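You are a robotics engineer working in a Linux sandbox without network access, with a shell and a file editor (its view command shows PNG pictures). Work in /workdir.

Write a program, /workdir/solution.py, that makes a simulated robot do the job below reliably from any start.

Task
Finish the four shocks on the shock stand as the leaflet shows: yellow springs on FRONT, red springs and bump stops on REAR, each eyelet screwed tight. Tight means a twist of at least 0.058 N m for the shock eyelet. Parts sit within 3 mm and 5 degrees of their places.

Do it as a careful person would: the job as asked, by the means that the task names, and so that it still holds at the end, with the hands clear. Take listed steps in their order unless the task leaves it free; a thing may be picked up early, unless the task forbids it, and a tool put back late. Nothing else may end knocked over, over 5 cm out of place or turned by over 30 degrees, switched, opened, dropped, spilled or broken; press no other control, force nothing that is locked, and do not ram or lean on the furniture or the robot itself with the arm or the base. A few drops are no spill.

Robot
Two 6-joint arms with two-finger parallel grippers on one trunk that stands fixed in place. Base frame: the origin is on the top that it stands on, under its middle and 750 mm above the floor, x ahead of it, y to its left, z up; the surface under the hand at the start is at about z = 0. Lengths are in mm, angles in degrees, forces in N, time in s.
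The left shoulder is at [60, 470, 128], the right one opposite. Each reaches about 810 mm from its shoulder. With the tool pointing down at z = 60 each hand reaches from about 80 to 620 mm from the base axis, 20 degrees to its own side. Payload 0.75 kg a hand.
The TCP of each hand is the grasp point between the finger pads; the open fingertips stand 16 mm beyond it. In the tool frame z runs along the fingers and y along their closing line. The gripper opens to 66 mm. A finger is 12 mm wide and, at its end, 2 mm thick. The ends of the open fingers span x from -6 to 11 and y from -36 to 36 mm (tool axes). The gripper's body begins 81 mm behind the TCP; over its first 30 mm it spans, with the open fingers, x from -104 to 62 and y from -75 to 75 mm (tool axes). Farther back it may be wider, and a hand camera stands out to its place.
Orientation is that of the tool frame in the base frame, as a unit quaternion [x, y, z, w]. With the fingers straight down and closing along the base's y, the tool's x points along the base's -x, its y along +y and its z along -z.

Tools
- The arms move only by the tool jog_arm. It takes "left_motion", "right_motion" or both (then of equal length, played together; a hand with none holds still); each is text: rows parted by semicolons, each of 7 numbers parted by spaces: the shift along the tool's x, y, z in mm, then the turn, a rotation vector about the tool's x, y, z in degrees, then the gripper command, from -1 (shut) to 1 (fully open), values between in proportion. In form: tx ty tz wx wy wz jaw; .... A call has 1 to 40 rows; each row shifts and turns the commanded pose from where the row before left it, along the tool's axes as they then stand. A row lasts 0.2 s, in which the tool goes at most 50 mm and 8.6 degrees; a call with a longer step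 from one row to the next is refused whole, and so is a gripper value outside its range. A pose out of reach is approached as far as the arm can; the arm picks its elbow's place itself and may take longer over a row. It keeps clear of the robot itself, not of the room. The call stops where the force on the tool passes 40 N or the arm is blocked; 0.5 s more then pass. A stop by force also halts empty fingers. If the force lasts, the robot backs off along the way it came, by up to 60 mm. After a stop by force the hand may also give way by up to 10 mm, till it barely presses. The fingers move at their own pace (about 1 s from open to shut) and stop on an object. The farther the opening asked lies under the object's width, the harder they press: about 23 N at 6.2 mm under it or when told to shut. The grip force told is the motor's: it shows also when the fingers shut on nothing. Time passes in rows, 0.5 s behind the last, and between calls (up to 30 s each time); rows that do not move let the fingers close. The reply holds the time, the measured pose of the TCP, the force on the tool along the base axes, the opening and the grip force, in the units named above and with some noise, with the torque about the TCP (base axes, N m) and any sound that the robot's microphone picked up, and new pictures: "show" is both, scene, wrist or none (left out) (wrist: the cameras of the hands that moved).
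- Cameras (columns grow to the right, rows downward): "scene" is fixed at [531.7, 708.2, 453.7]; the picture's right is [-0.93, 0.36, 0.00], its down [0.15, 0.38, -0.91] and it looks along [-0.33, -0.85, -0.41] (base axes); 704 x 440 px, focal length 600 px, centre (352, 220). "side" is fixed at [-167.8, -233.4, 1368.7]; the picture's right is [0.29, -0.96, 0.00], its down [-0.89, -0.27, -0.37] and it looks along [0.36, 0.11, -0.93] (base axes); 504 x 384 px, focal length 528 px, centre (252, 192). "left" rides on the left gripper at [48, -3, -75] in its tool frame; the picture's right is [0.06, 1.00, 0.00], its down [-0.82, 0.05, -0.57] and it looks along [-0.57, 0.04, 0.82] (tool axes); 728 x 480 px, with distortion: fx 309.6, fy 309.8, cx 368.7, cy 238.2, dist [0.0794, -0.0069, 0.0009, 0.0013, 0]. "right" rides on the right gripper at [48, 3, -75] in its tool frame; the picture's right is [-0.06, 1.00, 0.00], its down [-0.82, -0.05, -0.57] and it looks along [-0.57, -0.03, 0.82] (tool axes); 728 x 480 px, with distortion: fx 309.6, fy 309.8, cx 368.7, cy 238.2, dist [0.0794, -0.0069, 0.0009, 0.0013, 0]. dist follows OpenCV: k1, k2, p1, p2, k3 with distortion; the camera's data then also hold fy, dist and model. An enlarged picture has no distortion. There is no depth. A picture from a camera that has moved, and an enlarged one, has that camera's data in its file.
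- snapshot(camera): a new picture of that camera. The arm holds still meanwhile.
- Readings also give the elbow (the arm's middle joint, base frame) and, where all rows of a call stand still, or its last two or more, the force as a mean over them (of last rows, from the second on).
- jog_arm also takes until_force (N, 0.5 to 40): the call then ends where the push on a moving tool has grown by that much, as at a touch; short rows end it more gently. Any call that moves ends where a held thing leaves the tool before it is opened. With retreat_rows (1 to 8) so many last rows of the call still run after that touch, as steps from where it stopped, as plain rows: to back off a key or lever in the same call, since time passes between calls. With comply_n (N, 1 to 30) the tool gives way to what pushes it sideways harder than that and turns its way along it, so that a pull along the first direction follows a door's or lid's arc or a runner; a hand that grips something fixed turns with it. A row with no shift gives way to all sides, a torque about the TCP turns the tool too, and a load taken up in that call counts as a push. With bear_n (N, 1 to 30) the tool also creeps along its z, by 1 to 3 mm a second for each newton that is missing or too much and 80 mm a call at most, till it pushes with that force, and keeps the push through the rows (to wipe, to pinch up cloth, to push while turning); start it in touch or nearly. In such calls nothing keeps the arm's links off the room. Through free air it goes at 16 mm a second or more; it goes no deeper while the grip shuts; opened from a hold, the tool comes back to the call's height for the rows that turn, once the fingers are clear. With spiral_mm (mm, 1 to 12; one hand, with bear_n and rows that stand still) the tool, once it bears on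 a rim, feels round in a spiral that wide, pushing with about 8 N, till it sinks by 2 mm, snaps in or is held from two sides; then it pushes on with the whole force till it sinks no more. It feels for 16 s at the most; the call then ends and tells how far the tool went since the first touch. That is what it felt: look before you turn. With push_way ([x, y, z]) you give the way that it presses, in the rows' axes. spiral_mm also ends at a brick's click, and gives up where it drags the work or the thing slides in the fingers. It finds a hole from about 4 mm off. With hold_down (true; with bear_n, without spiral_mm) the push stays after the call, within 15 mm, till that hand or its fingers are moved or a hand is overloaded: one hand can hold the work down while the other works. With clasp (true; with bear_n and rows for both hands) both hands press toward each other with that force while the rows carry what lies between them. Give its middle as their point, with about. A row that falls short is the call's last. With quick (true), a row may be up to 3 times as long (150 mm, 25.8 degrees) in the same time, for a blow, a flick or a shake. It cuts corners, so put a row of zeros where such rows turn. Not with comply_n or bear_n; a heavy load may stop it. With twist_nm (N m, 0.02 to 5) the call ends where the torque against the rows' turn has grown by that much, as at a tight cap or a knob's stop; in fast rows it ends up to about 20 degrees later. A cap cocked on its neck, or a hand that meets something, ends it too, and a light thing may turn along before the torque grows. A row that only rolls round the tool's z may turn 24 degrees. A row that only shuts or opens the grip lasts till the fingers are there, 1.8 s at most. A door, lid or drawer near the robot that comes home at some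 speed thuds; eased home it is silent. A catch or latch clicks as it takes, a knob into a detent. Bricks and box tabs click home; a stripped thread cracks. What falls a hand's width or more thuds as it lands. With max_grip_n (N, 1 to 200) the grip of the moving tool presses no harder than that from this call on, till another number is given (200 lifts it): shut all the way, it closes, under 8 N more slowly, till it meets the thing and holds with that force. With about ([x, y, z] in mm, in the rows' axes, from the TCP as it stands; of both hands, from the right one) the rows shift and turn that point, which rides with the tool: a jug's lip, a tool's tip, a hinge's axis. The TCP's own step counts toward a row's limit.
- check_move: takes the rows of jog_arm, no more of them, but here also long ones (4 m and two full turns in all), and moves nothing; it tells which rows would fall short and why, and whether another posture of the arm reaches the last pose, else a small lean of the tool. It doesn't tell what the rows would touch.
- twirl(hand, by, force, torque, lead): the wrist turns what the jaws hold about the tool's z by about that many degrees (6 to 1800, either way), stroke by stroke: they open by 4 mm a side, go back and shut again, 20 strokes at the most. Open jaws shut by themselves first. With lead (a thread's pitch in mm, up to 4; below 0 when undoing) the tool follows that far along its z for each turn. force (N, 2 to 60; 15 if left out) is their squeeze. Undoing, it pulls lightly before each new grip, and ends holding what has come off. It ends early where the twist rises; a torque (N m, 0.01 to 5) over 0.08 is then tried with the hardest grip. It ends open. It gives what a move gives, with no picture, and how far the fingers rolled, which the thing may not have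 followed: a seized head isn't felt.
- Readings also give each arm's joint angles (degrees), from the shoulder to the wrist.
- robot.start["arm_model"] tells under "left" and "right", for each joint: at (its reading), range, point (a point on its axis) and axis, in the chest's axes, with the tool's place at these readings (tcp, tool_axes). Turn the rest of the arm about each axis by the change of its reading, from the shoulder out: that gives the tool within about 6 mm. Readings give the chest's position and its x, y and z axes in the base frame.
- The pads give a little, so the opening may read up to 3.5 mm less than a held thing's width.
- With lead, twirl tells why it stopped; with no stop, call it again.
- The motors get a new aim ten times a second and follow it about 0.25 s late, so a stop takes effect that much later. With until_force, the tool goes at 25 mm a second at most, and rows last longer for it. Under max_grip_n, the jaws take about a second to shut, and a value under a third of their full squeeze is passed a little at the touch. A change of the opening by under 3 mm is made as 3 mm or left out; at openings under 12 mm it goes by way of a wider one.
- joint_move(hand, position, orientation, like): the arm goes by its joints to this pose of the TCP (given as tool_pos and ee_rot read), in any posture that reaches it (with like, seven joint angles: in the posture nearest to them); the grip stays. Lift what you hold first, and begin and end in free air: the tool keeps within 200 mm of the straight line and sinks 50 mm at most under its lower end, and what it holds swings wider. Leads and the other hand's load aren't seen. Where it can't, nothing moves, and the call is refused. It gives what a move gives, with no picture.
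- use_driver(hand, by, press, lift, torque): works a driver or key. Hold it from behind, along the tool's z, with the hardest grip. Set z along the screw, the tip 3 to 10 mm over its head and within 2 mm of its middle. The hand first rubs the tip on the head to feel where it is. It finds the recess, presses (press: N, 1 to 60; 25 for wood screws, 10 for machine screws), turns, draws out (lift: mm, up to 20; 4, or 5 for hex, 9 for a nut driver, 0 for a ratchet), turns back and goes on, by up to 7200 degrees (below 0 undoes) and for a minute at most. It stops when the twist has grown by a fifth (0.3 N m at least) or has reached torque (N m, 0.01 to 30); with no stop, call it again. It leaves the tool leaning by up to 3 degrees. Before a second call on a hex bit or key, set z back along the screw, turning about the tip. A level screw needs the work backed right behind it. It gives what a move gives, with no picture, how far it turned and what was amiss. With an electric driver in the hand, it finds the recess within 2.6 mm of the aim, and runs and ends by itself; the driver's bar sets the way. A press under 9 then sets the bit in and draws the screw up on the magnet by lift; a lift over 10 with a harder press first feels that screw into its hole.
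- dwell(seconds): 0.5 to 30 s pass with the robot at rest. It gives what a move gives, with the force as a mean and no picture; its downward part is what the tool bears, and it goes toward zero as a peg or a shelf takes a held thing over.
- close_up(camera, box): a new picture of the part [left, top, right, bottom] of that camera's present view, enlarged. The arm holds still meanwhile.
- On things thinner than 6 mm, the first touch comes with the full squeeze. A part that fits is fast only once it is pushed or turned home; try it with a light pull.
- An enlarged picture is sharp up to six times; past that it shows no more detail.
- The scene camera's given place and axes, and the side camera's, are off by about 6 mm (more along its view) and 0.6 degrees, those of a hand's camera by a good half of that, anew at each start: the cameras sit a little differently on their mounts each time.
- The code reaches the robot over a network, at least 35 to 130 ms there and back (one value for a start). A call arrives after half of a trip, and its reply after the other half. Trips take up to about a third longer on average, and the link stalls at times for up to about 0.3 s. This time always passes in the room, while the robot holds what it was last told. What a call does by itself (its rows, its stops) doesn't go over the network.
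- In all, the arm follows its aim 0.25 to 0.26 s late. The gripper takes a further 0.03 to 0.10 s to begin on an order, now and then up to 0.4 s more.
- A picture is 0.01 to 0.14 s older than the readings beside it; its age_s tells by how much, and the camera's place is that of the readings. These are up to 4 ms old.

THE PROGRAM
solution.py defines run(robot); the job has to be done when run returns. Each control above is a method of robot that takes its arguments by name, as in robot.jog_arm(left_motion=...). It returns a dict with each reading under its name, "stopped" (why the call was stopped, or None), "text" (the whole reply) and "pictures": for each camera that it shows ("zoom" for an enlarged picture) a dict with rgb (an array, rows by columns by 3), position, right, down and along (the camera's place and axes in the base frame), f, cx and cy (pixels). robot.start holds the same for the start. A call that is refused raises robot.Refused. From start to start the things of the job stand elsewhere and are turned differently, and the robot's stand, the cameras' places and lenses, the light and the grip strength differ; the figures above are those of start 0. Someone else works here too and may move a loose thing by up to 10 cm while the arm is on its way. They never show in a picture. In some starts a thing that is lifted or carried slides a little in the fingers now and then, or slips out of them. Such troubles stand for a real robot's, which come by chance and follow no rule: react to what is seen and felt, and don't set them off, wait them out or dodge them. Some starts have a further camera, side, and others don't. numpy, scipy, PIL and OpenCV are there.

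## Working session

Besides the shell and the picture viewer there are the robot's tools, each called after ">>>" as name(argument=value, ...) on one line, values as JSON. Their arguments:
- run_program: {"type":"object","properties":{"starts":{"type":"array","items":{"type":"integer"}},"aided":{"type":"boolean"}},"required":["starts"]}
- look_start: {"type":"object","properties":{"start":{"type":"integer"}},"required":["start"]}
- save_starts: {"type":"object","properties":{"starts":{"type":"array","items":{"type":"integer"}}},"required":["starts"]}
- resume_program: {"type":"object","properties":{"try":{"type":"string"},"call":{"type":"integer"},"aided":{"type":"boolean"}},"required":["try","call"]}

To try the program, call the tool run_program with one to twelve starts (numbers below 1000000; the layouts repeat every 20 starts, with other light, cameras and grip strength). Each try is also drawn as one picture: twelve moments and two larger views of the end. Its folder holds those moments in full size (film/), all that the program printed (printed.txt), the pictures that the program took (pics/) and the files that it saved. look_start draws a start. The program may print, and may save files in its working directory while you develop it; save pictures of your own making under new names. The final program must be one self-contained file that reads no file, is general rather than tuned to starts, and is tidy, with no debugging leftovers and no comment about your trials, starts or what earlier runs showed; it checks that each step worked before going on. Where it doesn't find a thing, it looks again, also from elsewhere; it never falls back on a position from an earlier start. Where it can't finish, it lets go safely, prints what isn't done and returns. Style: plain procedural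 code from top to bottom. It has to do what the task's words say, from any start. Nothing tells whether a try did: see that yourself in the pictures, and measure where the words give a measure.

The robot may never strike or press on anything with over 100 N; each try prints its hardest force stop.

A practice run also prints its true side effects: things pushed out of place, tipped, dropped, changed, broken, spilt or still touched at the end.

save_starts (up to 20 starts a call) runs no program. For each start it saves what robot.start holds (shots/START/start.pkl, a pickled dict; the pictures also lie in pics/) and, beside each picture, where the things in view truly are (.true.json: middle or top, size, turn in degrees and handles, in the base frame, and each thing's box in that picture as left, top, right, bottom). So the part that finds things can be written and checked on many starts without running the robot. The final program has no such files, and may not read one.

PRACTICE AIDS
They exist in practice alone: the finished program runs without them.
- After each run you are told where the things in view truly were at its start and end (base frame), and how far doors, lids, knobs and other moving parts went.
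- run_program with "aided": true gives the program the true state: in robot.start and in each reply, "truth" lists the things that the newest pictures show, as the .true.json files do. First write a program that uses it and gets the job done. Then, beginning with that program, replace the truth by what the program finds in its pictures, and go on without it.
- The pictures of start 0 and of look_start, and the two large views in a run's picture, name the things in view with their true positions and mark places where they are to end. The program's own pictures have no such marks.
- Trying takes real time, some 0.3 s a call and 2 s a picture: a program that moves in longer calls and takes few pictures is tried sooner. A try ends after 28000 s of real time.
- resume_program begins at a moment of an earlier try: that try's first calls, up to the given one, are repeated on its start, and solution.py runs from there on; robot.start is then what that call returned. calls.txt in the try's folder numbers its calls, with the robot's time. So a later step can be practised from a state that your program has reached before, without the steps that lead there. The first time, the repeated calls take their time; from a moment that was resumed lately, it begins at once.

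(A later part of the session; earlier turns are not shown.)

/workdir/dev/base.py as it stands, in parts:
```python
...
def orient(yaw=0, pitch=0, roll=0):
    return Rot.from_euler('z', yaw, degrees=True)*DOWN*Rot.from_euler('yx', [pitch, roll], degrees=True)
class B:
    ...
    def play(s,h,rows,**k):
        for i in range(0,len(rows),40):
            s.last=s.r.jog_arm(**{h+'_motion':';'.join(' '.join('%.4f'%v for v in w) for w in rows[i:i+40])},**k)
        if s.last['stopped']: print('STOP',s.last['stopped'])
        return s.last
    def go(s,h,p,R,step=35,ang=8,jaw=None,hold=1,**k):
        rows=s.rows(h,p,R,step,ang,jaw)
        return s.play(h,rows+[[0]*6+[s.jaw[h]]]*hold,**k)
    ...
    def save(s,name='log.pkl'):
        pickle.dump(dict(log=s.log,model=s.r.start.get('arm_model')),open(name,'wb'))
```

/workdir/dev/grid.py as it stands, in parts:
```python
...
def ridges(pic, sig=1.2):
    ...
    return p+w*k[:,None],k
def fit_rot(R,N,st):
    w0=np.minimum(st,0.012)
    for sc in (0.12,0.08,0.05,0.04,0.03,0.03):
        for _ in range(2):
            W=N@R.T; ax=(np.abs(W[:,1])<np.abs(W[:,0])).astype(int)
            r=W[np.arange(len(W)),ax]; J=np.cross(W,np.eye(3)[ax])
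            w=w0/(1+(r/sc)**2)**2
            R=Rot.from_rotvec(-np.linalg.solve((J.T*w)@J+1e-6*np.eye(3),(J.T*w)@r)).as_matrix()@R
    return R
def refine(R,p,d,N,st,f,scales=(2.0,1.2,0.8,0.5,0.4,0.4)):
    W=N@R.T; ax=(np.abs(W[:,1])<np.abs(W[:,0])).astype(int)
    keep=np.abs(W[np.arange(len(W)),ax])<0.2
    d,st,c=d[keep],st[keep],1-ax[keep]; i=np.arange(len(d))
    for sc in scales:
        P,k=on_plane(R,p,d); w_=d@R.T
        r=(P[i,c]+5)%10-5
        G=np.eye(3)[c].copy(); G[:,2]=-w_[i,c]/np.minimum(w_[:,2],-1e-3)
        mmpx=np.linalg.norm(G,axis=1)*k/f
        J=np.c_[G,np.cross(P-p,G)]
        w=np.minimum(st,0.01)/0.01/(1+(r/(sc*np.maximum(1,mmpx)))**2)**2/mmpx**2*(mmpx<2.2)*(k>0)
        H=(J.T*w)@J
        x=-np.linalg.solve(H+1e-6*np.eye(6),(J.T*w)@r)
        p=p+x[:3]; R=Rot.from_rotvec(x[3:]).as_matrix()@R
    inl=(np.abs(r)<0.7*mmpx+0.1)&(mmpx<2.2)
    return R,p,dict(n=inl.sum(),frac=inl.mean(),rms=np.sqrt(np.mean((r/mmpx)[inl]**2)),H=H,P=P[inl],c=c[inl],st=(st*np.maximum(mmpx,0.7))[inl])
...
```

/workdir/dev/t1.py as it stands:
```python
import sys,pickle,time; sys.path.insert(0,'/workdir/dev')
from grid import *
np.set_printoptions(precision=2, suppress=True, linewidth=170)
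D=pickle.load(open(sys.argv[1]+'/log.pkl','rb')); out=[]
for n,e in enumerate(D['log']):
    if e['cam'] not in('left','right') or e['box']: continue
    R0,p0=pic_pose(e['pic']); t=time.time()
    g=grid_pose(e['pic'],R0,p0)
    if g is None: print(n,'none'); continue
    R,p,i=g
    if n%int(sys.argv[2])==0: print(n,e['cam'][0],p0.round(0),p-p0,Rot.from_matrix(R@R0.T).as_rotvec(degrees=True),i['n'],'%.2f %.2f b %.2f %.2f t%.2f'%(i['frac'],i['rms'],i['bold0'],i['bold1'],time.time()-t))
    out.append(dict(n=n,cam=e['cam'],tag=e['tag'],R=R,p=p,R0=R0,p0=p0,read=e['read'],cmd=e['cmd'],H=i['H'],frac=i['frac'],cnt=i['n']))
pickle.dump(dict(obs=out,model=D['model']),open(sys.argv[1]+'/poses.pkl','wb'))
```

```bash
cd /workdir; python3 - <<'E'
import re
s=open('dev/grid.py').read()
a=s.index('def fit_rot'); b=s.index('def refine')
s=s[:a]+'''def fit_rot(R,d,N,st):
    u=d/np.linalg.norm(d,axis=1)[:,None]; i=np.arange(len(d))
    w0=np.minimum(st,0.012)
    def res(R):
        return (N@R.T)[:,:2]/np.sqrt(1.0001-(u@R.T)[:,:2]**2)
    for sc in (0.15,0.1,0.07,0.05,0.04,0.04,0.04):
        r2=res(R); ax=np.abs(r2).argmin(1); r=r2[i,ax]
        J=np.stack([(res(Rot.from_rotvec(e*1e-4).as_matrix()@R)[i,ax]-r)/1e-4 for e in np.eye(3)],1)
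        w=w0/(1+(r/sc)**2)**2
        R=Rot.from_rotvec(-1.3*np.linalg.solve((J.T*w)@J+1e-6*np.eye(3),(J.T*w)@r)).as_matrix()@R
    return R
'''+s[b:]
s=s.replace('fit_rot(R,N,st)','fit_rot(R,d,N,st)')
open('dev/grid.py','w').write(s)
E
python3 dev/t1.py runs/004_start0 8; python3 dev/t1.py runs/004_start1 9
python3 -c "
import sys,pickle; sys.path.insert(0,'dev')
from grid import *
from PIL import Image
W=Image.new('RGB',(728*2,480))
for k,(f,i) in enumerate([(0,5),(1,72)]):
    p=pickle.load(open(f'runs/004_start{f}/log.pkl','rb'))['log'][i]['pic']
    d,N,st,uv=ridges(p); im=p['rgb'].copy(); q=uv.round().astype(int); im[q[:,1],q[:,0]]=(255,0,0)
    W.paste(Image.fromarray(im),(728*k,0))
W.save('v/a.png')
"
```

```text
0 r [ 358. -186.  263.] [-25.77   3.67   4.84] [-6.17  5.39 -1.03] 2821 0.26 0.46 b 2.25 1.18 t0.09
8 r [ 304. -184.  331.] [ 4.18  1.76 18.7 ] [-4.45 -0.01 -0.17] 3612 0.36 0.43 b 1.51 1.79 t0.07
16 r [ 317. -382.  289.] [ 0.9  22.67 -0.42] [ 0.7 -0.4 -0.7] 9552 0.92 0.24 b 2.53 2.57 t0.07
24 r [ 314. -112.  321.] [-21.16  22.5   -3.12] [ 0.67  5.25 -0.67] 6479 0.50 0.35 b 2.76 2.22 t0.07
32 r [ 262. -142.  300.] [  4.91 -14.55  -6.3 ] [-1.99  1.24 -0.67] 4276 0.49 0.40 b 1.60 2.17 t0.06
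40 r [ 245. -101.  251.] [12.2  20.73  2.49] [ 1.25  3.21 -0.71] 5574 0.58 0.34 b 2.04 1.91 t0.07
48 r [ 354. -327.  309.] [-7.25  7.1   4.77] [-6.06  7.8  -0.76] 3215 0.46 0.40 b 2.38 1.94 t0.05
56 l [259. 220. 334.] [  0.02 -23.96   6.72] [-1.58 10.67 -1.78] 3026 0.40 0.43 b 2.27 2.13 t0.05
64 l [204. 373. 262.] [18.27 -2.43 16.85] [-4.17 13.66 -4.91] 992 0.21 0.44 b 1.25 1.01 t0.04
72 l [302. 188. 258.] [-24.34   7.93  13.38] [ 2.57  7.6  -0.78] 3378 0.43 0.42 b 2.56 2.05 t0.05
80 l [335. 356. 267.] [ 1.1  12.55 28.65] [ 1.87  8.76 -4.23] 575 0.30 0.42 b 2.31 2.11 t0.03
88 l [169.  -8. 249.] [-26.04 -15.13  18.18] [-2.17  8.04 -1.66] 4847 0.41 0.38 b 2.15 1.89 t0.07
96 l [152.  49. 259.] [-28.94  22.85  18.04] [ 0.8   7.84 -0.63] 4616 0.43 0.40 b 2.26 2.11 t0.07
104 l [256. 121. 277.] [-33.3   25.82   9.22] [-1.25  5.39 -1.11] 7604 0.63 0.36 b 2.46 2.46 t0.07
0 r [ 361. -185.  266.] [14.57 -9.83 16.91] [-1.53  2.6  -2.06] 3330 0.26 0.47 b 1.74 1.67 t0.08
9 r [ 215. -145.  323.] [ 18.83 -22.11   6.69] [ 2.23  3.54 -2.15] 6020 0.45 0.38 b 2.32 1.88 t0.07
18 r [ 242. -348.  249.] [ 20.06 -12.49  20.56] [-2.18  3.41 -1.65] 2108 0.23 0.46 b 1.57 1.38 t0.06
27 r [ 242. -295.  308.] [14.75 -5.67 15.27] [-1.79  1.84 -2.09] 2767 0.30 0.41 b 1.64 1.78 t0.06
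36 r [ 233. -249.  327.] [  4.04 -12.95   9.36] [ 0.16  0.16 -2.17] 4190 0.40 0.41 b 1.92 1.87 t0.06
45 r [ 354. -324.  304.] [-26.49 -18.92   8.97] [-0.22  2.57 -1.29] 2842 0.30 0.44 b 1.55 1.90 t0.06
54 l [255. 217. 333.] [-19.55  23.88  -2.83] [ 1.77  4.05 -1.16] 5820 0.41 0.39 b 1.87 1.61 t0.08
63 l [206. 372. 262.] [-25.26 -18.22   3.31] [ 1.16  4.62 -1.88] 3488 0.32 0.42 b 1.14 1.68 t0.06
72 l [303. 189. 258.] [-18.49  26.86   3.64] [ 1.09  6.01 -1.32] 4293 0.29 0.47 b 2.02 1.88 t0.08
81 l [175.  -8. 266.] [-16.23 -24.09   4.77] [ 0.53  6.12 -1.33] 5238 0.32 0.40 b 1.31 1.73 t0.09
90 l [169.  11. 313.] [14.55 23.06  1.81] [ 1.09  6.79 -0.94] 4472 0.29 0.44 b 1.25 1.87 t0.08
99 l [344.  35. 290.] [-15.87  24.12   7.64] [ 1.13  5.96 -0.72] 6021 0.35 0.43 b 2.22 1.50 t0.10
```

View /workdir/v/a.png

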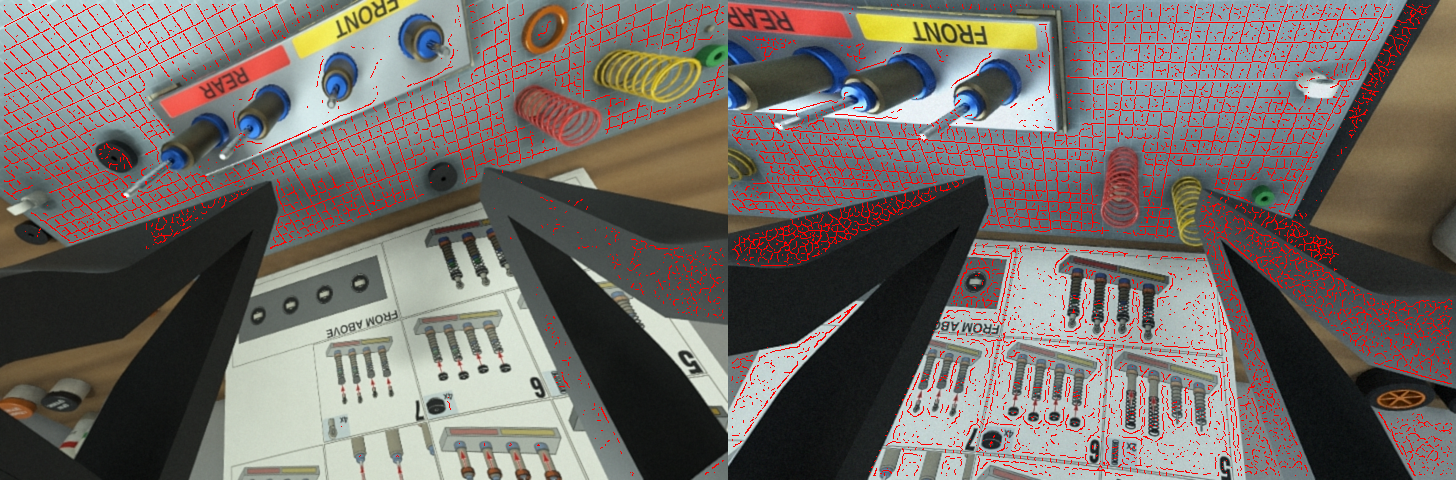

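```bash
cd /workdir; cat > dev/grid.py <<'E'
import numpy as np, cv2
from scipy.spatial.transform import Rotation as Rot
from scipy.optimize import least_squares
MAT_Z = 16.0
def rays(pic, uv):
    uv=np.asarray(uv,float).reshape(-1,2)
    K=np.array([[pic['f'],0,pic['cx']],[0,pic.get('fy',pic['f']),pic['cy']],[0,0,1.]])
    n=cv2.undistortPoints(uv[:,None,:],K,np.asarray(pic.get('dist',np.zeros(5)),float)).reshape(-1,2)
    return np.c_[n,np.ones(len(n))]
def pixels(pic,c):
    z=np.maximum(c[...,2],1e-3); x,y=np.clip(c[...,0]/z,-2,2),np.clip(c[...,1]/z,-2,2)
    if 'dist' in pic:
        k1,k2,p1,p2,k3=pic['dist']; r=x*x+y*y; g=1+r*(k1+r*(k2+r*k3))
        x,y=x*g+2*p1*x*y+p2*(r+2*x*x),y*g+p1*(r+2*y*y)+2*p2*x*y
    return np.stack([pic['f']*x+pic['cx'],pic.get('fy',pic['f'])*y+pic['cy']],-1)
def on_plane(R,p,d,z=MAT_Z):
    w=d@R.T; k=(z-p[2])/np.minimum(w[:,2],-1e-3)
    return p+w*k[:,None],k
def ortho(pic,img,R,p,xs,ys,z=MAT_Z):
    c=((xs[:,None,None]-p[0])*R[0]+(ys[None,:,None]-p[1])*R[1]+(z-p[2])*R[2]).astype(np.float32)
    uv=pixels(pic,c).astype(np.float32); h,w=img.shape[:2]
    ok=(c[...,2]>1)&(uv[...,0]>1)&(uv[...,0]<w-2)&(uv[...,1]>1)&(uv[...,1]<h-2)
    return cv2.remap(img,uv[...,0],uv[...,1],cv2.INTER_LINEAR,borderMode=cv2.BORDER_REPLICATE),ok
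def grey(pic):
    return np.log(pic['rgb'].astype(np.float32).mean(2)+25)
def coarse(pic,g,R,p):
    xs=p[0]+np.arange(-320,320.); ys=p[1]+np.arange(-320,320.)
    for it in range(2):
        O,ok=ortho(pic,g,R,p,xs,ys)
        hp=np.clip(O-cv2.GaussianBlur(O,(0,0),3),-0.04,0.04)*ok
        win=np.outer(np.hanning(56),np.hanning(56)); f=np.arange(-36,37)/256; E=np.exp(-2j*np.pi*np.outer(f,np.arange(56)))
        fa,fb=np.meshgrid(f,f,indexing='ij'); sect=(fa>0.075)&(fa<0.13)&(np.abs(fb)<0.3*fa)
        ring=(np.hypot(fa,fb)>0.06)&(np.hypot(fa,fb)<0.14)
        C=[];K=[]
        for i in range(0,584,24):
            for j in range(0,584,24):
                if ok[i:i+56,j:j+56].mean()<0.8: continue
                S=np.abs(E@(hp[i:i+56,j:j+56]*win)@E.T); k=[]
                floor=np.median(S[ring])
                for T in (S,S.T):
                    a,b=np.unravel_index(np.argmax(T*sect),T.shape)
                    if T[a,b]<4*floor or T[a,b]<max(T[a-1,b],T[a+1,b],T[a,b-1],T[a,b+1]): break
                    k.append([f[a]+peak(T[a-1:a+2,b])/256,f[b]+peak(T[a,b-1:b+2])/256])
                if len(k)==2: C.append([xs[i]+27.5,ys[j]+27.5,MAT_Z]); K.append([k[0],k[1][::-1]])
        if len(C)<4: return None
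        C=np.array(C)-p; K=np.array(K)*10
        def res(x):
            Q=Rot.from_rotvec(x[:3]).as_matrix()
            def m(D):
                w=D@Q.T; return w[:,:2]/w[:,2:]*(MAT_Z-p[2])*(1+x[3])
            J=np.stack([m(C+e)-m(C) for e in np.eye(3)[:2]],2)
            return np.r_[(J-K).ravel(),x*0.02]
        x=least_squares(res,np.zeros(4),loss='cauchy',f_scale=0.02).x
        x=least_squares(res,x,loss='cauchy',f_scale=0.007).x
        good=np.abs(res(x)[:-4].reshape(-1,4)).max(1)<0.04
        if good.sum()<3: return None
        Q=Rot.from_rotvec(x[:3]).as_matrix(); d=C[good]@R; R=Q@R; p=p.copy(); p[2]=MAT_Z+(p[2]-MAT_Z)*(1+x[3])
    P,_=on_plane(R,p,d); mid=P[np.argmin(np.linalg.norm(P-P.mean(0),axis=1))]
    O,ok=ortho(pic,g,R,p,xs,ys); hp=np.clip(O-cv2.GaussianBlur(O,(0,0),3),-0.04,0.04)*ok
    w=np.zeros_like(hp)
    for q in P: w+=np.outer(np.exp(-(xs-q[0])**2/400),np.exp(-(ys-q[1])**2/400))*np.exp(-np.sum((q-mid)**2)/2e4)
    z=[(hp*w).sum(1)@np.exp(0.2j*np.pi*xs),(hp*w).sum(0)@np.exp(0.2j*np.pi*ys)]
    p[:2]-=np.angle(z)/0.2/np.pi
    return R,p
def peak(v):
    return 0.5*(v[0]-v[2])/np.minimum(v[0]-2*v[1]+v[2],-1e-9)
def line_points(pic,g,R,p):
    n=int(np.clip((p[2]-MAT_Z)*1.6,180,330)//10); o=np.round(p[:2]/10)*10-n*10
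    t=np.arange(2*n*20+20)*0.5-5
    O,ok=ortho(pic,g,R,p,o[0]+t,o[1]+t)
    out=[]
    for a in (0,1):
        A,V=(O,ok) if a==0 else (O.T,ok.T)
        A=A[:,10:-10].reshape(len(A),2*n,20)[:,:,3:18].mean(2); V=V[:,10:-10].reshape(len(A),2*n,20).all(2)
        sm=cv2.GaussianBlur(A,(1,0),sigmaX=0.01,sigmaY=1.4)
        L=np.zeros_like(sm); L[2:-2]=2*sm[2:-2]-sm[:-4]-sm[4:]
        L=L.reshape(2*n+1,20,2*n).transpose(0,2,1); sm=sm.reshape(2*n+1,20,2*n).transpose(0,2,1); V=V.reshape(2*n+1,20,2*n).all(1)
        k=L[...,2:19].argmax(2)+2; v=[np.take_along_axis(L,(k+s)[...,None],2)[...,0] for s in (-1,0,1)]
        step=np.abs(sm[...,-1]-sm[...,0])
        good=V&(v[1]>0.004)&(v[1]<0.25)&(step<0.06+v[1])&(np.ptp(sm,axis=2)<0.04+3*v[1])
        i,j=np.nonzero(good); P=np.zeros((len(i),3))+MAT_Z
        P[:,a]=o[a]+i*10+((k+np.clip(peak(v),-1,1))[good]-10)*0.5; P[:,1-a]=o[1-a]+j*10+5
        out.append(np.c_[P,np.full(len(i),a),v[1][good],i,j])
    out=np.vstack(out); c=(out[:,:3]-p)@R
    return c/c[:,2:],out[:,3].astype(int),out[:,4],out[:,5:].astype(int),2*n+1
def refine(pic,g,R,p,passes=((1.5,1,0.7),(0.7,0.5,0.35),(0.35,0.3,0.3))):
    for scales in passes:
        d,c,st,ij,n=line_points(pic,g,R,p); i=np.arange(len(d))
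        if len(d)<60: return None
        for sc in scales:
            P,k=on_plane(R,p,d); w_=d@R.T
            r=(P[i,c]+5)%10-5
            G=np.eye(3)[c].copy(); G[:,2]=-w_[i,c]/np.minimum(w_[:,2],-1e-3)
            mmpx=np.maximum(np.linalg.norm(G,axis=1)*k/pic['f'],0.4)
            hit=1/(1+(r/(sc*np.maximum(1,mmpx)))**2)**2
            M=np.zeros((2,n,n),np.float32); M[c,np.where(c,ij[:,1],ij[:,0]),np.where(c,ij[:,0],ij[:,1])]=hit
            sup=np.sqrt(cv2.blur(M[0],(3,3))*cv2.blur(M[1],(3,3))+1e-9)[np.where(c,ij[:,1],ij[:,0]),np.where(c,ij[:,0],ij[:,1])]
            J=np.c_[G,np.cross(P-p,G)]
            w=hit*sup**2/mmpx**2*(mmpx<2.2)
            H=(J.T*w)@J
            x=-np.linalg.solve(H+1e-3*np.eye(6),(J.T*w)@r)
            p=p+x[:3]; R=Rot.from_rotvec(x[3:]).as_matrix()@R
    inl=(hit>0.3)&(sup>0.45)&(mmpx<2.2)
    if inl.sum()<30: return None
    return R,p,dict(n=inl.sum(),frac=np.mean(sup[inl]),rms=np.sqrt(np.mean((r/mmpx)[inl]**2)),H=H,P=P[inl],c=c[inl],st=st[inl])
def grid_pose(pic,R,p):
    g=grey(pic); c=coarse(pic,g,R,p)
    if c is None: return None
    c=refine(pic,g,*c)
    if c is None: return None
    R,p,info=c
    for a in (0,1):
        m=info['c']==a; idx=np.round(info['P'][m,a]/10).astype(int)%5
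        sc=np.array([np.median(info['st'][m][idx==j]) if (idx==j).sum()>3 else 0 for j in range(5)])
        j=np.argmax(sc); p[a]-=((j+2)%5-2)*10; info['P'][:,a]-=((j+2)%5-2)*10; info['bold%d'%a]=np.sort(sc)[-1]/max(1e-9,np.sort(sc)[-2])
    return R,p,info
def pic_pose(pic):
    M=np.array([pic['right'],pic['down'],pic['along']]).T
    return Rot.from_matrix(M).as_matrix(),np.array(pic['position'],float)
E
python3 dev/t1.py runs/004_start0 8; python3 dev/t1.py runs/004_start1 9
```

```text
0 r [ 358. -186.  263.] [-0.26 22.6   0.08] [ 0.72 -0.19 -0.67] 644 0.75 0.12 b 2.58 2.56 t0.54
8 r [ 304. -184.  331.] [ 1.84 23.51 -0.23] [ 0.94 -0.01 -0.54] 825 0.72 0.11 b 2.49 2.37 t0.44
16 r [ 317. -382.  289.] [ 0.51 22.76 -0.65] [ 0.72 -0.46 -0.7 ] 926 0.75 0.10 b 2.43 2.47 t0.42
22 none
24 r [ 314. -112.  321.] [ 0.17 22.6   0.27] [ 0.69 -0.11 -0.62] 1005 0.69 0.11 b 2.59 2.40 t0.41
32 r [ 262. -142.  300.] [-1.64 23.07  0.55] [ 0.69 -0.03 -0.66] 883 0.71 0.11 b 2.49 2.28 t0.44
40 r [ 245. -101.  251.] [-1.19 23.08  0.63] [ 0.69 -0.   -0.69] 814 0.73 0.12 b 2.30 2.21 t0.43
48 r [ 354. -327.  309.] [-0.2  22.56 -0.3 ] [ 0.63 -0.44 -0.65] 559 0.71 0.11 b 2.47 2.58 t0.43
49 none
56 l [259. 220. 334.] [ -2.85 -23.19   7.44] [-1.61  1.55 -1.52] 643 0.70 0.11 b 2.75 2.47 t0.46
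62 none
64 l [204. 373. 262.] [ -3.01 -24.92   6.59] [-2.06  0.6  -1.05] 396 0.75 0.10 b 2.58 2.53 t0.42
72 l [302. 188. 258.] [ -2.36 -23.01   7.28] [-1.61  1.24 -1.  ] 564 0.71 0.11 b 2.61 2.63 t0.47
80 l [335. 356. 267.] [-1.01 26.91  8.03] [-2.11 -0.36 -0.74] 224 0.68 0.10 b 2.64 2.52 t0.38
88 l [169.  -8. 249.] [ -1.49 -21.8    7.47] [-0.69  1.91 -1.34] 823 0.74 0.12 b 2.35 2.56 t0.42
96 l [152.  49. 259.] [ -3.84 -23.04   4.94] [ 0.06  1.93 -0.93] 971 0.72 0.11 b 2.45 2.55 t0.40
98 none
104 l [256. 121. 277.] [ -1.9  -22.81   8.03] [-1.51  1.48 -1.15] 887 0.73 0.11 b 2.58 2.54 t0.39
0 r [ 361. -185.  266.] [ -5.95 -23.12   1.73] [ 1.78 -1.99 -2.13] 518 0.71 0.13 b 2.63 2.61 t0.47
9 r [ 215. -145.  323.] [ -7.68 -21.73   2.08] [ 2.27 -1.33 -2.05] 649 0.65 0.13 b 2.28 2.33 t0.49
18 r [ 242. -348.  249.] [ -5.56 -23.7    1.43] [ 1.4  -2.37 -2.19] 294 0.69 0.13 b 3.19 2.29 t0.45
22 none
27 r [ 242. -295.  308.] [ -6.16 -23.29   1.35] [ 1.75 -2.12 -2.09] 360 0.65 0.12 b 2.17 2.35 t0.42
36 r [ 233. -249.  327.] [ -7.16 -22.58   1.52] [ 2.   -1.9  -2.06] 401 0.63 0.12 b 2.49 2.34 t0.44
45 r [ 354. -324.  304.] [ -5.64 -24.64   1.39] [ 1.19 -2.61 -2.13] 339 0.65 0.13 b 2.23 2.61 t0.43
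49 none
54 l [255. 217. 333.] [  0.02 -24.49  -5.97] [ 1.53 -1.51 -1.19] 673 0.65 0.12 b 2.61 2.37 t0.50
63 l [206. 372. 262.] [  0.46 -22.82  -5.36] [ 1.91 -1.03 -1.47] 485 0.70 0.13 b 2.63 2.53 t0.50
72 l [303. 189. 258.] [-0.51 25.59 -6.48] [ 1.65 -1.62 -1.54] 604 0.69 0.12 b 2.50 2.63 t0.43
81 l [175.  -8. 266.] [-0.94 24.43 -7.99] [ 0.96 -2.09 -1.2 ] 854 0.70 0.13 b 2.24 2.42 t0.41
90 l [169.  11. 313.] [ -1.03 -25.64  -8.03] [ 0.93 -2.07 -1.01] 984 0.69 0.12 b 2.23 2.40 t0.44
99 l [344.  35. 290.] [-1.4  23.47 -7.16] [ 1.25 -1.65 -0.58] 743 0.69 0.12 b 2.46 2.49 t0.49
```

```bash
cd /workdir; cat > dev/t2.py <<'E'
import sys,pickle; sys.path.insert(0,'/workdir/dev')
from grid import *
np.set_printoptions(precision=2, suppress=True, linewidth=170)
JI=[0,1,3,4,5,6]
def chain(m,q):
    R=np.eye(3); t=np.zeros(3); P=[];A=[]
    for j in JI:
        a=np.array(m['axis'][j]); a/=np.linalg.norm(a); p=np.array(m['point'][j])
        P.append(R@p+t); A.append(R@a)
        Q=Rot.from_rotvec(a*np.radians(q[j]-m['at'][j])).as_matrix()
        t=R@(p-Q@p)+t; R=R@Q
    ch=np.array([0,0,128.])
    return np.array(P)+ch,np.array(A),R@np.array(m['tcp'])+t+ch,R@np.array(m['tool_axes']).T
def load(run,h):
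    D=pickle.load(open(run+'/poses.pkl','rb')); m=D['model'][h]; O=[o for o in D['obs'] if o['cam']==h and o['cnt']>150]
    for o in O:
        o['p'][1]=o['p0'][1]+((o['p'][1]-o['p0'][1]+25+25)%50-25)
        o['P'],o['A'],o['t'],o['Rt']=chain(m,o['read'][h+'_joint angles'])
    return O,m
def torques(o,w):
    P,A=o['P'],o['A']; g=np.array([0,0,-1.])
    pts=[(P[2],w[0],2),(P[4],w[1],4),(o['t']-o['Rt'][:,2]*120+o['Rt'][:,0]*w[3],w[2],6)]
    return np.array([sum(m*A[j]@np.cross(c-P[j],g) for c,m,k in pts if j<k) for j in range(6)])/100
def predict(o,x):
    tau=torques(o,[x[18],x[19],1,x[20]])
    d=np.radians(x[:6]+x[12:18]*tau); R,p=o['R0'],o['p0']
    p=p+R@x[6:9]; R=R@Rot.from_rotvec(np.radians(x[9:12])).as_matrix()
    for j in range(5,-1,-1):
        Q=Rot.from_rotvec(o['A'][j]*d[j]).as_matrix(); p=Q@(p-o['P'][j])+o['P'][j]; R=Q@R
    Q=Rot.from_rotvec(np.radians(x[24:27])).as_matrix()
    return Q@R,Q@(p-o['P'][0])+o['P'][0]+x[21:24]
def errs(O,x):
    E=[]
    for o in O:
        R,p=predict(o,x); E.append(np.r_[o['p']-p,Rot.from_matrix(o['R']@R.T).as_rotvec(degrees=True)])
    return np.array(E)
if __name__=='__main__':
  for run in sys.argv[1:]:
    for h in ('right','left'):
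        O,m=load(run,h)
        print(run,h,len(O),'fk err',np.std([o['t']-o['read'][h+'_tool_pos'] for o in O],0),np.mean([o['t']-o['read'][h+'_tool_pos'] for o in O],0))
        x0=np.zeros(27); x0[18:20]=1
        pr=np.r_[[3]*6,[5]*3,[1]*3,[1]*6,1,1,20,3,3,3,.3,.3,.3]
        f=lambda x:np.r_[(errs(O,x)/[.3,.3,.3,.1,.1,.1]).ravel(),(x-x0)/pr]
        x=least_squares(f,x0,loss='soft_l1').x; E=errs(O,x)
        print(' off',x[:6],'cam',x[6:12],'\n flex',x[12:18],'mass',x[18:21],'base',x[21:]); print(' rms',E.std(0),'max',np.abs(E).max(0))
        Dq=[]
        for o,e in zip(O,E):
            J=np.r_[np.cross(o['A'],o['p']-o['P']).T*np.pi/180,o['A'].T]; Dq.append(np.linalg.solve(J,e))
            Rc=Rot.from_quat(o['cmd'][h][1]); ec=np.r_[o['cmd'][h][0]-o['read'][h+'_tool_pos'],(Rc*Rot.from_quat(o['read'][h+'_ee_rot']).inv()).as_rotvec(degrees=True)]
            J=np.r_[np.cross(o['A'],o['t']-o['P']).T*np.pi/180,o['A'].T]; o['lag']=np.linalg.solve(J,ec); o['tau']=torques(o,[1,1,1,0])
        Dq=np.array(Dq); lag=np.array([o['lag'] for o in O])
        print(' joint res',Dq.std(0),'lag mean',lag.mean(0),'std',lag.std(0),'corr',np.array([np.corrcoef(Dq[:,j],lag[:,j])[0,1] for j in range(6)]))
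        pickle.dump((Dq,lag,np.array([o['tau'] for o in O]),np.array([np.array(o['read'][h+'_joint angles'])[JI] for o in O])),open(run+'/res_'+h+'.pkl','wb'))
E
python3 dev/t2.py runs/004_start0 runs/004_start1; python3 -c "import matplotlib; print(matplotlib.__version__)"
```

```text
runs/004_start0 right 52 fk err [0.2  0.23 0.29] [-0.05 -0.01 -0.06]
 off [-0.15 -0.16  0.42  0.43 -0.75  0.39] cam [-2.19  0.   -0.22 -0.11 -0.11  0.06] 
 flex [-0.    0.   -0.03  0.01  0.03 -0.  ] mass [ 1.    0.96 -2.46] base [-1.12 -0.85  0.58  0.05  0.09 -0.  ]
 rms [0.19 0.14 0.12 0.02 0.03 0.01] max [0.57 0.29 0.26 0.04 0.06 0.05]
 joint res [0.03 0.1  0.19 0.03 0.1  0.04] lag mean [ 5.79  5.11 -8.78 -0.28  4.44 11.56] std [ 3.68 12.86 25.24  1.5  12.53  5.11] corr [-0.08  0.86  0.93  0.05  0.88 -0.12]
runs/004_start0 left 52 fk err [0.22 0.2  0.24] [-0.02 -0.   -0.11]
 off [-0.7   0.03 -0.37  2.26  0.17 -1.71] cam [-1.55  0.19 -6.16 -0.12 -0.09  0.26] 
 flex [ 0.   -0.    0.04 -0.1  -0.2  -0.01] mass [ 1.    0.91 -1.22] base [ 0.43  1.9  -0.51 -0.13  0.09  0.01]
 rms [0.14 0.12 0.18 0.03 0.03 0.02] max [0.32 0.33 0.49 0.1  0.06 0.06]
 joint res [0.03 0.05 0.09 0.03 0.06 0.05] lag mean [  7.56  33.17 -59.93  -3.67  30.83   8.84] std [ 9.02 39.   77.85  4.3  39.71 10.82] corr [-0.05  0.35  0.39  0.14  0.19 -0.09]
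runs/004_start1 right 51 fk err [0.21 0.23 0.28] [ 0.07 -0.02  0.05]
 off [-0.11 -0.08 -2.31  0.36 -2.89  1.86] cam [-1.83  0.18 -4.1  -0.15 -0.22 -0.01] 
 flex [-0.   -0.    0.25 -0.05 -0.28 -0.04] mass [1.   2.44 6.24] base [-7.95 -1.77  0.43 -0.08 -0.06 -0.  ]
 rms [0.3  0.37 0.41 0.05 0.04 0.02] max [1.57 2.25 2.27 0.16 0.08 0.07]
 joint res [0.06 2.02 4.09 0.05 2.07 0.08] lag mean [  5.59   6.47 -11.17  -0.25   5.59  11.26] std [ 3.66 17.88 35.49  1.5  17.78  5.11] corr [ 0.43  0.98  0.99 -0.15  0.99  0.49]
runs/004_start1 left 54 fk err [0.27 0.2  0.29] [0.05 0.   0.11]
 off [ 0.49  0.19  0.3  -1.71 -0.19 -0.73] cam [ 1.46 -2.05  1.44 -0.11  0.01  0.15] 
 flex [-0.   -0.   -0.03 -0.24 -0.14  0.15] mass [ 1.01  1.14 -9.21] base [ 0.72 -1.12 -1.26  0.18 -0.28 -0.  ]
 rms [0.19 0.17 0.16 0.03 0.04 0.02] max [0.8  0.55 0.53 0.06 0.18 0.08]
 joint res [0.03 0.27 0.54 0.03 0.28 0.04] lag mean [  7.62  39.04 -72.36  -3.21  37.6    9.42] std [  8.9   57.98 116.33   4.36  58.84  11.21] corr [ 0.19 -0.82 -0.82  0.3  -0.82  0.47]Traceback (most recent call last):
  File "<string>", line 1, in <module>
    import matplotlib; print(matplotlib.__version__)
    ^^^^^^^^^^^^^^^^^
ModuleNotFoundError: No module named 'matplotlib'
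```

```bash
cd /workdir
cat > dev/kin.py <<'E'
import numpy as np
from scipy.spatial.transform import Rotation as Rot
JI=[0,1,3,4,5,6]
def rot(v): return Rot.from_rotvec(v).as_matrix()
def rotvec(R): return Rot.from_matrix(R).as_rotvec()
def chain(m,q):
    R=np.eye(3); t=np.zeros(3); P=[];A=[]
    for j,qq in zip(JI,q):
        a=np.array(m['axis'][j]); a/=np.linalg.norm(a); p=np.array(m['point'][j])
        P.append(R@p+t); A.append(R@a)
        Q=rot(a*np.radians(qq-m['at'][j]))
        t=R@(p-Q@p)+t; R=R@Q
    ch=np.array([0,0,128.])
    return np.array(P)+ch,np.array(A),R@np.array(m['tcp'])+t+ch,R@Rot.from_matrix(np.array(m['tool_axes']).T).as_matrix()
def ik(m,q,p,R,n=25):
    q=np.array(q,float)
    for i in range(n):
        P,A,t,Rt=chain(m,q); e=np.r_[p-t,rotvec(R@Rt.T)*200]
        if np.abs(e).max()<1e-3: return q
        J=np.r_[np.cross(A,t-P).T,A.T*200]
        d=np.degrees(np.linalg.solve(J.T@J+np.eye(6)*1,J.T@e)); q+=d*min(1,20/np.abs(d).max())
    return None
E
cat > solution.py <<'E'
import sys; sys.path.insert(0,'/workdir/dev')
from base import *
from kin import *
def run(robot):
    b=B(robot); h='right'; m=robot.start['arm_model'][h]; T=[]
    def rec(tag):
        r=b.last; q0=np.array(r[h+'_joint angles'])[JI]
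        T.append(dict(tag=tag,clock=r['clock'],q=q0,qa=ik(m,q0,b.cmd[h][0],b.cmd[h][1].as_matrix()),p=r[h+'_tool_pos'],quat=r[h+'_ee_rot'],f=r.get(h+'_mean force'),tq=r[h+'_torque'],cmd=b.cmd[h][0],cq=b.cmd[h][1].as_quat(),elbow=r[h+'_elbow']))
    def jq(qs,hold=2):
        rows=[]
        for q in qs:
            _,_,p,R=chain(m,q); rows+=b.rows(h,p,Rot.from_matrix(R),n=1)
        b.play(h,rows+[[0]*6+[1]]*hold)
    b.go('left',[250,330,280],orient())
    for P in ([350,-150,190],[350,-30,185],[250,-340,80]):
        b.go(h,[P[0],P[1],190],orient(30)); b.go(h,P,orient(30)); rec('arrive')
        q=T[-1]['qa']
        for k in range(3):
            for sg in (1,-1):
                jq([q-sg*1.5*np.array([1,1,-1,1,1,1])]*2+[q-sg*.7*np.array([1,1,-1,1,1,1]),q]); rec('from%+d'%sg)
        for k in range(3):
            for sg in (1,-1):
                D=np.array([1,1,-1,1,1,1])*sg
                jq([q+D*a*(-1)**i for i,a in enumerate([1.0,.85,.7,.6,.5,.4,.3,.2,.1,0])]); rec('dither%+d'%sg)
        for a in list(np.arange(1,16)*.1)+list(np.arange(14,-15,-1)*.1):
            jq([q+a*np.array([1,1,-1,1,1,1])],hold=1); rec('ramp')
    pickle.dump(dict(T=T,m=m),open('fr.pkl','wb'))
E
cat > dev/t3.py <<'E'
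import sys,pickle; sys.path.insert(0,'/workdir/dev')
from kin import *
np.set_printoptions(precision=2, suppress=True, linewidth=170,sign=' ',floatmode='fixed')
D=pickle.load(open(sys.argv[1]+'/fr.pkl','rb')); m=D['m']; n=0
for t in D['T']:
    q=ik(m,t['q'],np.array(t['p']),Rot.from_quat(t['quat']).as_matrix())
    n+=1
    if t['tag']=='ramp' and not (len(sys.argv)>2 and n<58): continue
    print('%9s'%t['tag'],t['q']-t['qa'],np.array(t['p'])-t['cmd'],t['f'],t['tq'][2], t['q'][:3] if t['tag']=='ramp' else '')
E
```

```text
(no output)
```

>>> run_program(starts=[0])

```text
start 0: the program ran to its end; ended at 222 s after 175 calls; force stops 0; side effects: none; picture: runs/005_start0/film.png
truly, at the start (base frame, mm): preload collar middle [323.0, 152.0, 21.0], turned -65.0 degrees; short spring middle [430.0, 143.0, 47.0], turned -90.0 degrees; spring cup middle [465.0, 4.0, 22.0], turned -97.0 degrees; preload collar middle [512.0, -398.0, 5.0], turned 167.0 degrees; short spring middle [437.0, -215.0, 47.0], turned -131.0 degrees; spring cup middle [379.0, -405.0, 6.0], turned 147.0 degrees; preload collar middle [384.0, 96.0, 21.0], turned -44.0 degrees; long spring middle [430.0, 85.0, 54.0], turned -90.0 degrees; spring cup middle [213.0, 78.0, 22.0], turned -136.0 degrees; bump stop middle [448.0, 203.0, 22.0], turned -176.0 degrees; preload collar middle [176.0, -328.0, 5.0], turned -117.0 degrees; long spring middle [430.0, -293.0, 54.0], turned -90.0 degrees; spring cup middle [343.0, -254.0, 22.0], turned 84.0 degrees; bump stop middle [430.0, -351.0, 22.0], turned -90.0 degrees; shock eyelet middle [270.0, 201.0, 30.0], turned -90.0 degrees; shock eyelet middle [270.0, -351.0, 30.0], turned -90.0 degrees
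truly, at the end (base frame, mm): preload collar middle [323.0, 152.0, 21.0], turned -65.0 degrees; short spring middle [430.0, 143.0, 47.0], turned -90.0 degrees; spring cup middle [465.0, 4.0, 22.0], turned -97.0 degrees; preload collar middle [512.0, -398.0, 5.0], turned 167.0 degrees; short spring middle [437.0, -215.0, 47.0], turned -131.0 degrees; spring cup middle [379.0, -405.0, 6.0], turned 147.0 degrees; preload collar middle [384.0, 96.0, 21.0], turned -44.0 degrees; long spring middle [430.0, 85.0, 54.0], turned -90.0 degrees; spring cup middle [213.0, 78.0, 22.0], turned -136.0 degrees; bump stop middle [448.0, 203.0, 22.0], turned -176.0 degrees; preload collar middle [176.0, -328.0, 5.0], turned -117.0 degrees; long spring middle [430.0, -293.0, 54.0], turned -90.0 degrees; spring cup middle [343.0, -254.0, 22.0], turned 84.0 degrees; bump stop middle [430.0, -351.0, 22.0], turned -90.0 degrees; shock eyelet middle [270.0, 201.0, 30.0], turned -90.0 degrees; shock eyelet middle [270.0, -351.0, 30.0], turned -90.0 degrees
```

```bash
cd /workdir; python3 dev/t3.py runs/005_start0 r
```

```text
   arrive [ 0.49 -0.40 -0.18  0.09  0.03  0.44] [-2.60  2.60  4.00] [-0.94, -0.33, 0.91] -0.06 
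   from+1 [-0.21 -0.20 -0.08 -0.31  0.33 -0.06] [ 1.10 -2.40  2.00] [-2.6, -3.84, -1.76] 0.02 
   from-1 [ 0.09  0.90 -0.68  0.39  0.33  0.14] [ 0.10  2.70 -3.00] [3.3, 4.24, 1.31] -0.06 
   from+1 [-0.01 -0.50  0.32 -0.21  0.33  0.04] [-1.50 -2.50  2.20] [-3.17, -3.91, -1.95] 0.05 
   from-1 [ 0.29  0.90 -0.58  0.19  0.23  0.24] [-0.90  3.70 -4.00] [3.94, 4.7, 1.36] -0.04 
   from+1 [-0.21 -0.40  0.32 -0.01  0.23 -0.26] [-0.20 -2.80  1.80] [-3.24, -3.98, -2.07] 0.03 
   from-1 [ 0.39  1.00 -0.98  0.29  0.63  0.34] [-1.00  4.60 -2.10] [3.21, 4.04, 1.19] -0.08 
 dither+1 [ 0.19  0.40 -0.08  0.09  0.03  0.24] [-1.00  1.40 -3.00] [0.47, 0.91, -0.09] 0.01 
 dither-1 [-0.01  0.20  0.22  0.19 -0.07  0.04] [-0.70  0.20 -2.60] [1.09, 1.46, 0.44] 0.02 
 dither+1 [ 0.09  0.20  0.32  0.09 -0.07  0.34] [-1.60  0.20 -3.00] [-0.53, -0.68, -1.34] -0.02 
 dither-1 [ 0.09  0.10  0.32  0.19  0.03  0.04] [-1.50 -0.20 -2.40] [-0.86, -1.06, -1.12] -0.01 
 dither+1 [ 0.29  0.20 -0.08  0.09 -0.07  0.44] [-1.30  1.80 -1.10] [-1.07, -1.06, -0.52] -0.03 
 dither-1 [ 0.09  0.20  0.02 -0.01  0.03  0.24] [-0.50  0.10 -1.80] [-0.51, -1.15, -0.94] -0.01 
     ramp [-0.01  0.10  0.12 -0.11 -0.07  0.14] [ 0.23 -0.74 -1.57] None 0.09 [ 47.90  14.60  78.30]
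     ramp [-0.11  0.00  0.22 -0.21 -0.17  0.24] [ 0.66 -1.37 -1.24] None 0.07 [ 47.90  14.60  78.30]
     ramp [-0.21 -0.10  0.32  0.09 -0.27  0.04] [ 0.29 -1.01 -0.91] None -0.08 [ 47.90  14.60  78.30]
     ramp [-0.31 -0.20  0.42 -0.01 -0.37 -0.06] [ 1.03 -1.84 -0.68] None -0.04 [ 47.90  14.60  78.30]
     ramp [-0.41 -0.30  0.52 -0.11 -0.47 -0.16] [ 1.77 -2.57 -0.45] None 0.0 [ 47.90  14.60  78.30]
     ramp [-0.41 -0.30  0.22  0.09  0.03 -0.16] [ 1.51 -3.30  0.78] None 0.07 [ 48.00  14.70  77.90]
     ramp [-0.41 -0.30  0.32 -0.01 -0.07 -0.16] [ 1.45 -3.02  0.70] None 0.05 [ 48.10  14.80  77.90]
     ramp [-0.31 -0.40  0.32 -0.11 -0.17 -0.06] [ 1.29 -2.65  1.03] None 0.08 [ 48.30  14.80  77.80]
     ramp [-0.41 -0.10 -0.08 -0.01  0.23 -0.16] [ 1.94 -2.37  1.36] None -0.04 [ 48.30  15.20  77.30]
     ramp [-0.31 -0.20  0.02 -0.11  0.13 -0.26] [ 1.79 -2.49  1.78] None 0.02 [ 48.50  15.20  77.30]
     ramp [-0.11 -0.30  0.12 -0.21  0.03 -0.36] [ 1.04 -1.61  1.51] None 0.01 [ 48.80  15.20  77.30]
     ramp [-0.21 -0.10 -0.18 -0.11  0.33 -0.46] [ 1.19 -2.13  1.84] None 0.06 [ 48.80  15.50  76.90]
     ramp [-0.21 -0.20 -0.08 -0.21  0.23 -0.36] [ 1.25 -1.94  2.16] None 0.02 [ 48.90  15.50  76.90]
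     ramp [-0.01 -0.30  0.02 -0.31  0.13 -0.26] [ 0.41 -1.56  2.29] None 0.04 [ 49.20  15.50  76.90]
     ramp [-0.11 -0.30  0.02 -0.31  0.23 -0.36] [ 0.47 -2.47  1.91] None 0.07 [ 49.20  15.60  76.80]
     ramp [-0.01 -0.10 -0.18 -0.21  0.43 -0.16] [-0.19 -1.56  1.89] None 0.04 [ 49.20  15.70  76.70]
     ramp [ 0.09  0.00 -0.28 -0.11  0.23 -0.06] [-0.25  0.46  1.56] None 0.04 [ 49.20  15.70  76.70]
     ramp [ 0.19  0.10 -0.38 -0.01  0.33  0.04] [-0.81  1.37  1.24] None -0.01 [ 49.20  15.70  76.70]
     ramp [ 0.29  0.20 -0.48  0.09  0.43  0.04] [-1.56  2.19  1.01] None -0.08 [ 49.20  15.70  76.70]
     ramp [ 0.39  0.30 -0.58  0.19  0.53  0.14] [-2.31  3.01  0.78] None -0.05 [ 49.20  15.70  76.70]
     ramp [ 0.49  0.40 -0.38 -0.01 -0.07  0.24] [-1.66  3.53 -1.44] None -0.04 [ 49.20  15.70  77.00]
     ramp [ 0.59  0.50 -0.38  0.09  0.03  0.34] [-2.41  4.25 -1.67] None -0.02 [ 49.20  15.70  77.10]
     ramp [ 0.59  0.60 -0.48  0.19  0.13  0.24] [-2.35  4.48 -1.30] None -0.07 [ 49.10  15.70  77.10]
     ramp [ 0.49  0.70 -0.58  0.29  0.23  0.24] [-2.19  4.40 -2.22] None -0.11 [ 48.90  15.70  77.10]
     ramp [ 0.49  0.70 -0.38  0.09  0.13  0.24] [-2.23  3.83 -3.35] None -0.08 [ 48.80  15.60  77.40]
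     ramp [ 0.59  0.80 -0.48  0.19  0.23  0.24] [-2.97  4.56 -3.58] None -0.05 [ 48.80  15.60  77.40]
     ramp [ 0.59  0.90 -0.58  0.29  0.33  0.24] [-2.71  4.79 -4.01] None -0.03 [ 48.70  15.60  77.40]
     ramp [ 0.59  0.80 -0.28  0.19  0.03  0.34] [-2.94  4.63 -4.44] None 0.01 [ 48.60  15.40  77.80]
     ramp [ 0.49  0.80 -0.28  0.29  0.13  0.44] [-2.27  4.16 -4.37] None -0.04 [ 48.40  15.30  77.90]
     ramp [ 0.39  0.90 -0.38  0.39  0.23  0.54] [-2.10  4.10 -4.70] None -0.05 [ 48.20  15.30  77.90]
     ramp [ 0.49  0.90 -0.48  0.39  0.23  0.64] [-2.03  4.64 -4.33] None -0.06 [ 48.20  15.20  77.90]
     ramp [ 0.39  0.90 -0.58  0.49  0.33  0.54] [-2.05  4.48 -4.06] None -0.07 [ 48.00  15.10  77.90]
     ramp [ 0.39  0.80 -0.38 -0.11  0.33  0.44] [-0.67  2.22 -3.89] None -0.01 [ 47.90  14.90  78.20]
     ramp [ 0.29  0.80 -0.38  0.09  0.43  0.34] [-1.59  2.47 -4.42] None -0.03 [ 47.70  14.80  78.30]
     ramp [ 0.39  0.80 -0.38  0.09  0.23  0.44] [-1.31  3.31 -4.26] None -0.03 [ 47.70  14.70  78.40]
     ramp [ 0.49  0.90 -0.48  0.19  0.33  0.44] [-1.82  3.76 -4.09] None -0.09 [ 47.70  14.70  78.40]
     ramp [ 0.39  0.80 -0.38  0.19  0.13  0.44] [-1.53  4.01 -3.22] None -0.05 [ 47.50  14.50  78.60]
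     ramp [ 0.49  0.80 -0.48  0.29  0.23  0.44] [-2.04  4.46 -3.25] None -0.05 [ 47.50  14.40  78.60]
     ramp [ 0.29  0.90 -0.58  0.39  0.33  0.24] [-1.45  3.82 -3.69] None -0.06 [ 47.20  14.40  78.60]
     ramp [ 0.39  0.70 -0.18  0.29  0.03  0.24] [-1.65  3.77 -4.12] None -0.04 [ 47.20  14.10  79.10]
     ramp [ 0.49  0.80 -0.28  0.19  0.23  0.24] [-2.26  3.73 -4.46] None -0.02 [ 47.20  14.10  79.10]
     ramp [ 0.39  0.90 -0.38  0.29  0.33  0.24] [-2.16  3.59 -4.49] None -0.05 [ 47.00  14.10  79.10]
     ramp [ 0.39  0.70 -0.38  0.39  0.23  0.14] [-2.05  3.75 -3.63] None -0.07 [ 46.90  13.80  79.20]
     ramp [ 0.39  0.80 -0.48  0.49  0.33  0.14] [-2.15  4.01 -3.76] None -0.06 [ 46.80  13.80  79.20]
   arrive [-0.00  0.78 -1.78 -0.22  0.96 -0.16] [ 1.70  0.80  1.70] None 0.02 
   from+1 [-0.10  0.58 -1.08 -0.42  0.46 -0.36] [ 2.60  0.00  0.50] [-3.79, -6.36, -2.3] 0.04 
   from-1 [ 0.40  2.08 -1.68 -0.12  0.86  0.34] [ -0.50   4.10 -10.20] [5.63, 9.11, 2.71] -0.03 
   from+1 [-0.10  0.28 -0.08 -0.42  0.26 -0.36] [ 1.40 -1.40 -2.20] [-3.58, -5.35, -2.65] -0.01 
   from-1 [ 0.50  1.38 -0.98  0.08  0.66  0.44] [-3.20  3.80 -7.90] [1.48, 2.71, -0.13] -0.02 
   from+1 [-0.10  0.18 -0.08 -0.32  0.06 -0.06] [ 1.60 -0.90 -1.30] [-2.42, -4.63, -2.25] 0.07 
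   from-1 [ 0.40  1.68 -1.28 -0.02  0.46  0.54] [-1.40  4.50 -8.70] [4.84, 7.91, 2.4] -0.02 
 dither+1 [ 0.40  1.58 -0.68 -0.22  0.36  0.24] [ -1.10   3.20 -10.40] [3.89, 6.28, 0.92] -0.05 
 dither-1 [ 0.20  0.68 -0.98 -0.12  0.66  0.24] [-0.50  1.10 -0.80] [-2.13, -3.47, -1.19] 0.03 
 dither+1 [ 0.30  0.88 -1.48 -0.22  0.76  0.34] [-0.90  2.40 -0.10] [0.74, 2.13, 0.9] -0.07 
 dither-1 [ 0.30  0.78 -0.28 -0.22  0.16  0.24] [-0.70  1.60 -6.00] [1.18, 1.08, -0.58] 0.04 
 dither+1 [ 0.50  0.78 -0.78 -0.22  0.46  0.34] [-2.20  2.90 -3.00] [2.76, 4.94, 1.96] -0.01 
 dither-1 [ 0.10  0.78 -0.88 -0.22  0.36  0.14] [ 0.80  1.50 -2.30] [0.3, -0.54, -0.01] 0.06 
   arrive [ 0.63 -0.75 -0.26  0.10  0.16  0.38] [ 0.00  3.30  4.50] None 0.06 
   from+1 [ 0.13 -0.85  0.64  0.20 -0.34 -0.12] [-2.20 -0.20  0.60] [-2.26, -2.58, -0.66] 0.07 
   from-1 [ 0.83  0.15 -0.16  0.60 -0.04  0.78] [-1.80  4.80  0.00] [2.46, 2.77, -0.34] -0.09 
   from+1 [-0.07 -0.95  0.84  0.20 -0.34 -0.32] [-3.10 -1.60 -0.10] [-1.81, -2.47, -0.83] 0.09 
   from-1 [ 0.63  0.35 -0.46  0.60 -0.14  0.28] [ 0.00  5.30  0.70] [2.17, 2.93, -0.03] -0.1 
   from+1 [ 0.13 -0.45  0.34  0.10 -0.14 -0.02] [-1.30  0.30  0.50] [-1.84, -2.36, -1.05] 0.1 
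   from-1 [ 0.93  0.45 -0.76  0.40  0.36  0.88] [-0.40  5.80  1.60] [2.06, 2.87, 0.06] -0.09 
 dither+1 [ 0.43 -0.05 -0.36  0.40  0.26  0.08] [-0.50  3.20  2.30] [1.75, 1.83, -0.81] 0.04 
 dither-1 [ 0.33 -0.45  0.14  0.40 -0.04  0.08] [-1.70  1.90  1.20] [1.7, 1.39, -0.36] 0.02 
 dither+1 [ 0.23 -0.45  0.04  0.50  0.36 -0.12] [-2.10  0.90  1.60] [-1.77, -1.93, -1.42] -0.01 
 dither-1 [ 0.33 -0.35 -0.06  0.40  0.06  0.08] [-0.80  2.30  1.90] [0.23, 0.3, 0.14] 0.01 
 dither+1 [ 0.33 -0.15 -0.06  0.30  0.06  0.08] [-1.00  2.00  0.80] [-0.57, -0.95, -0.92] 0.01 
 dither-1 [ 0.43 -0.45 -0.06  0.30  0.16  0.38] [-1.70  2.30  1.90] [-0.29, 0.01, -0.69] 0.0 
```

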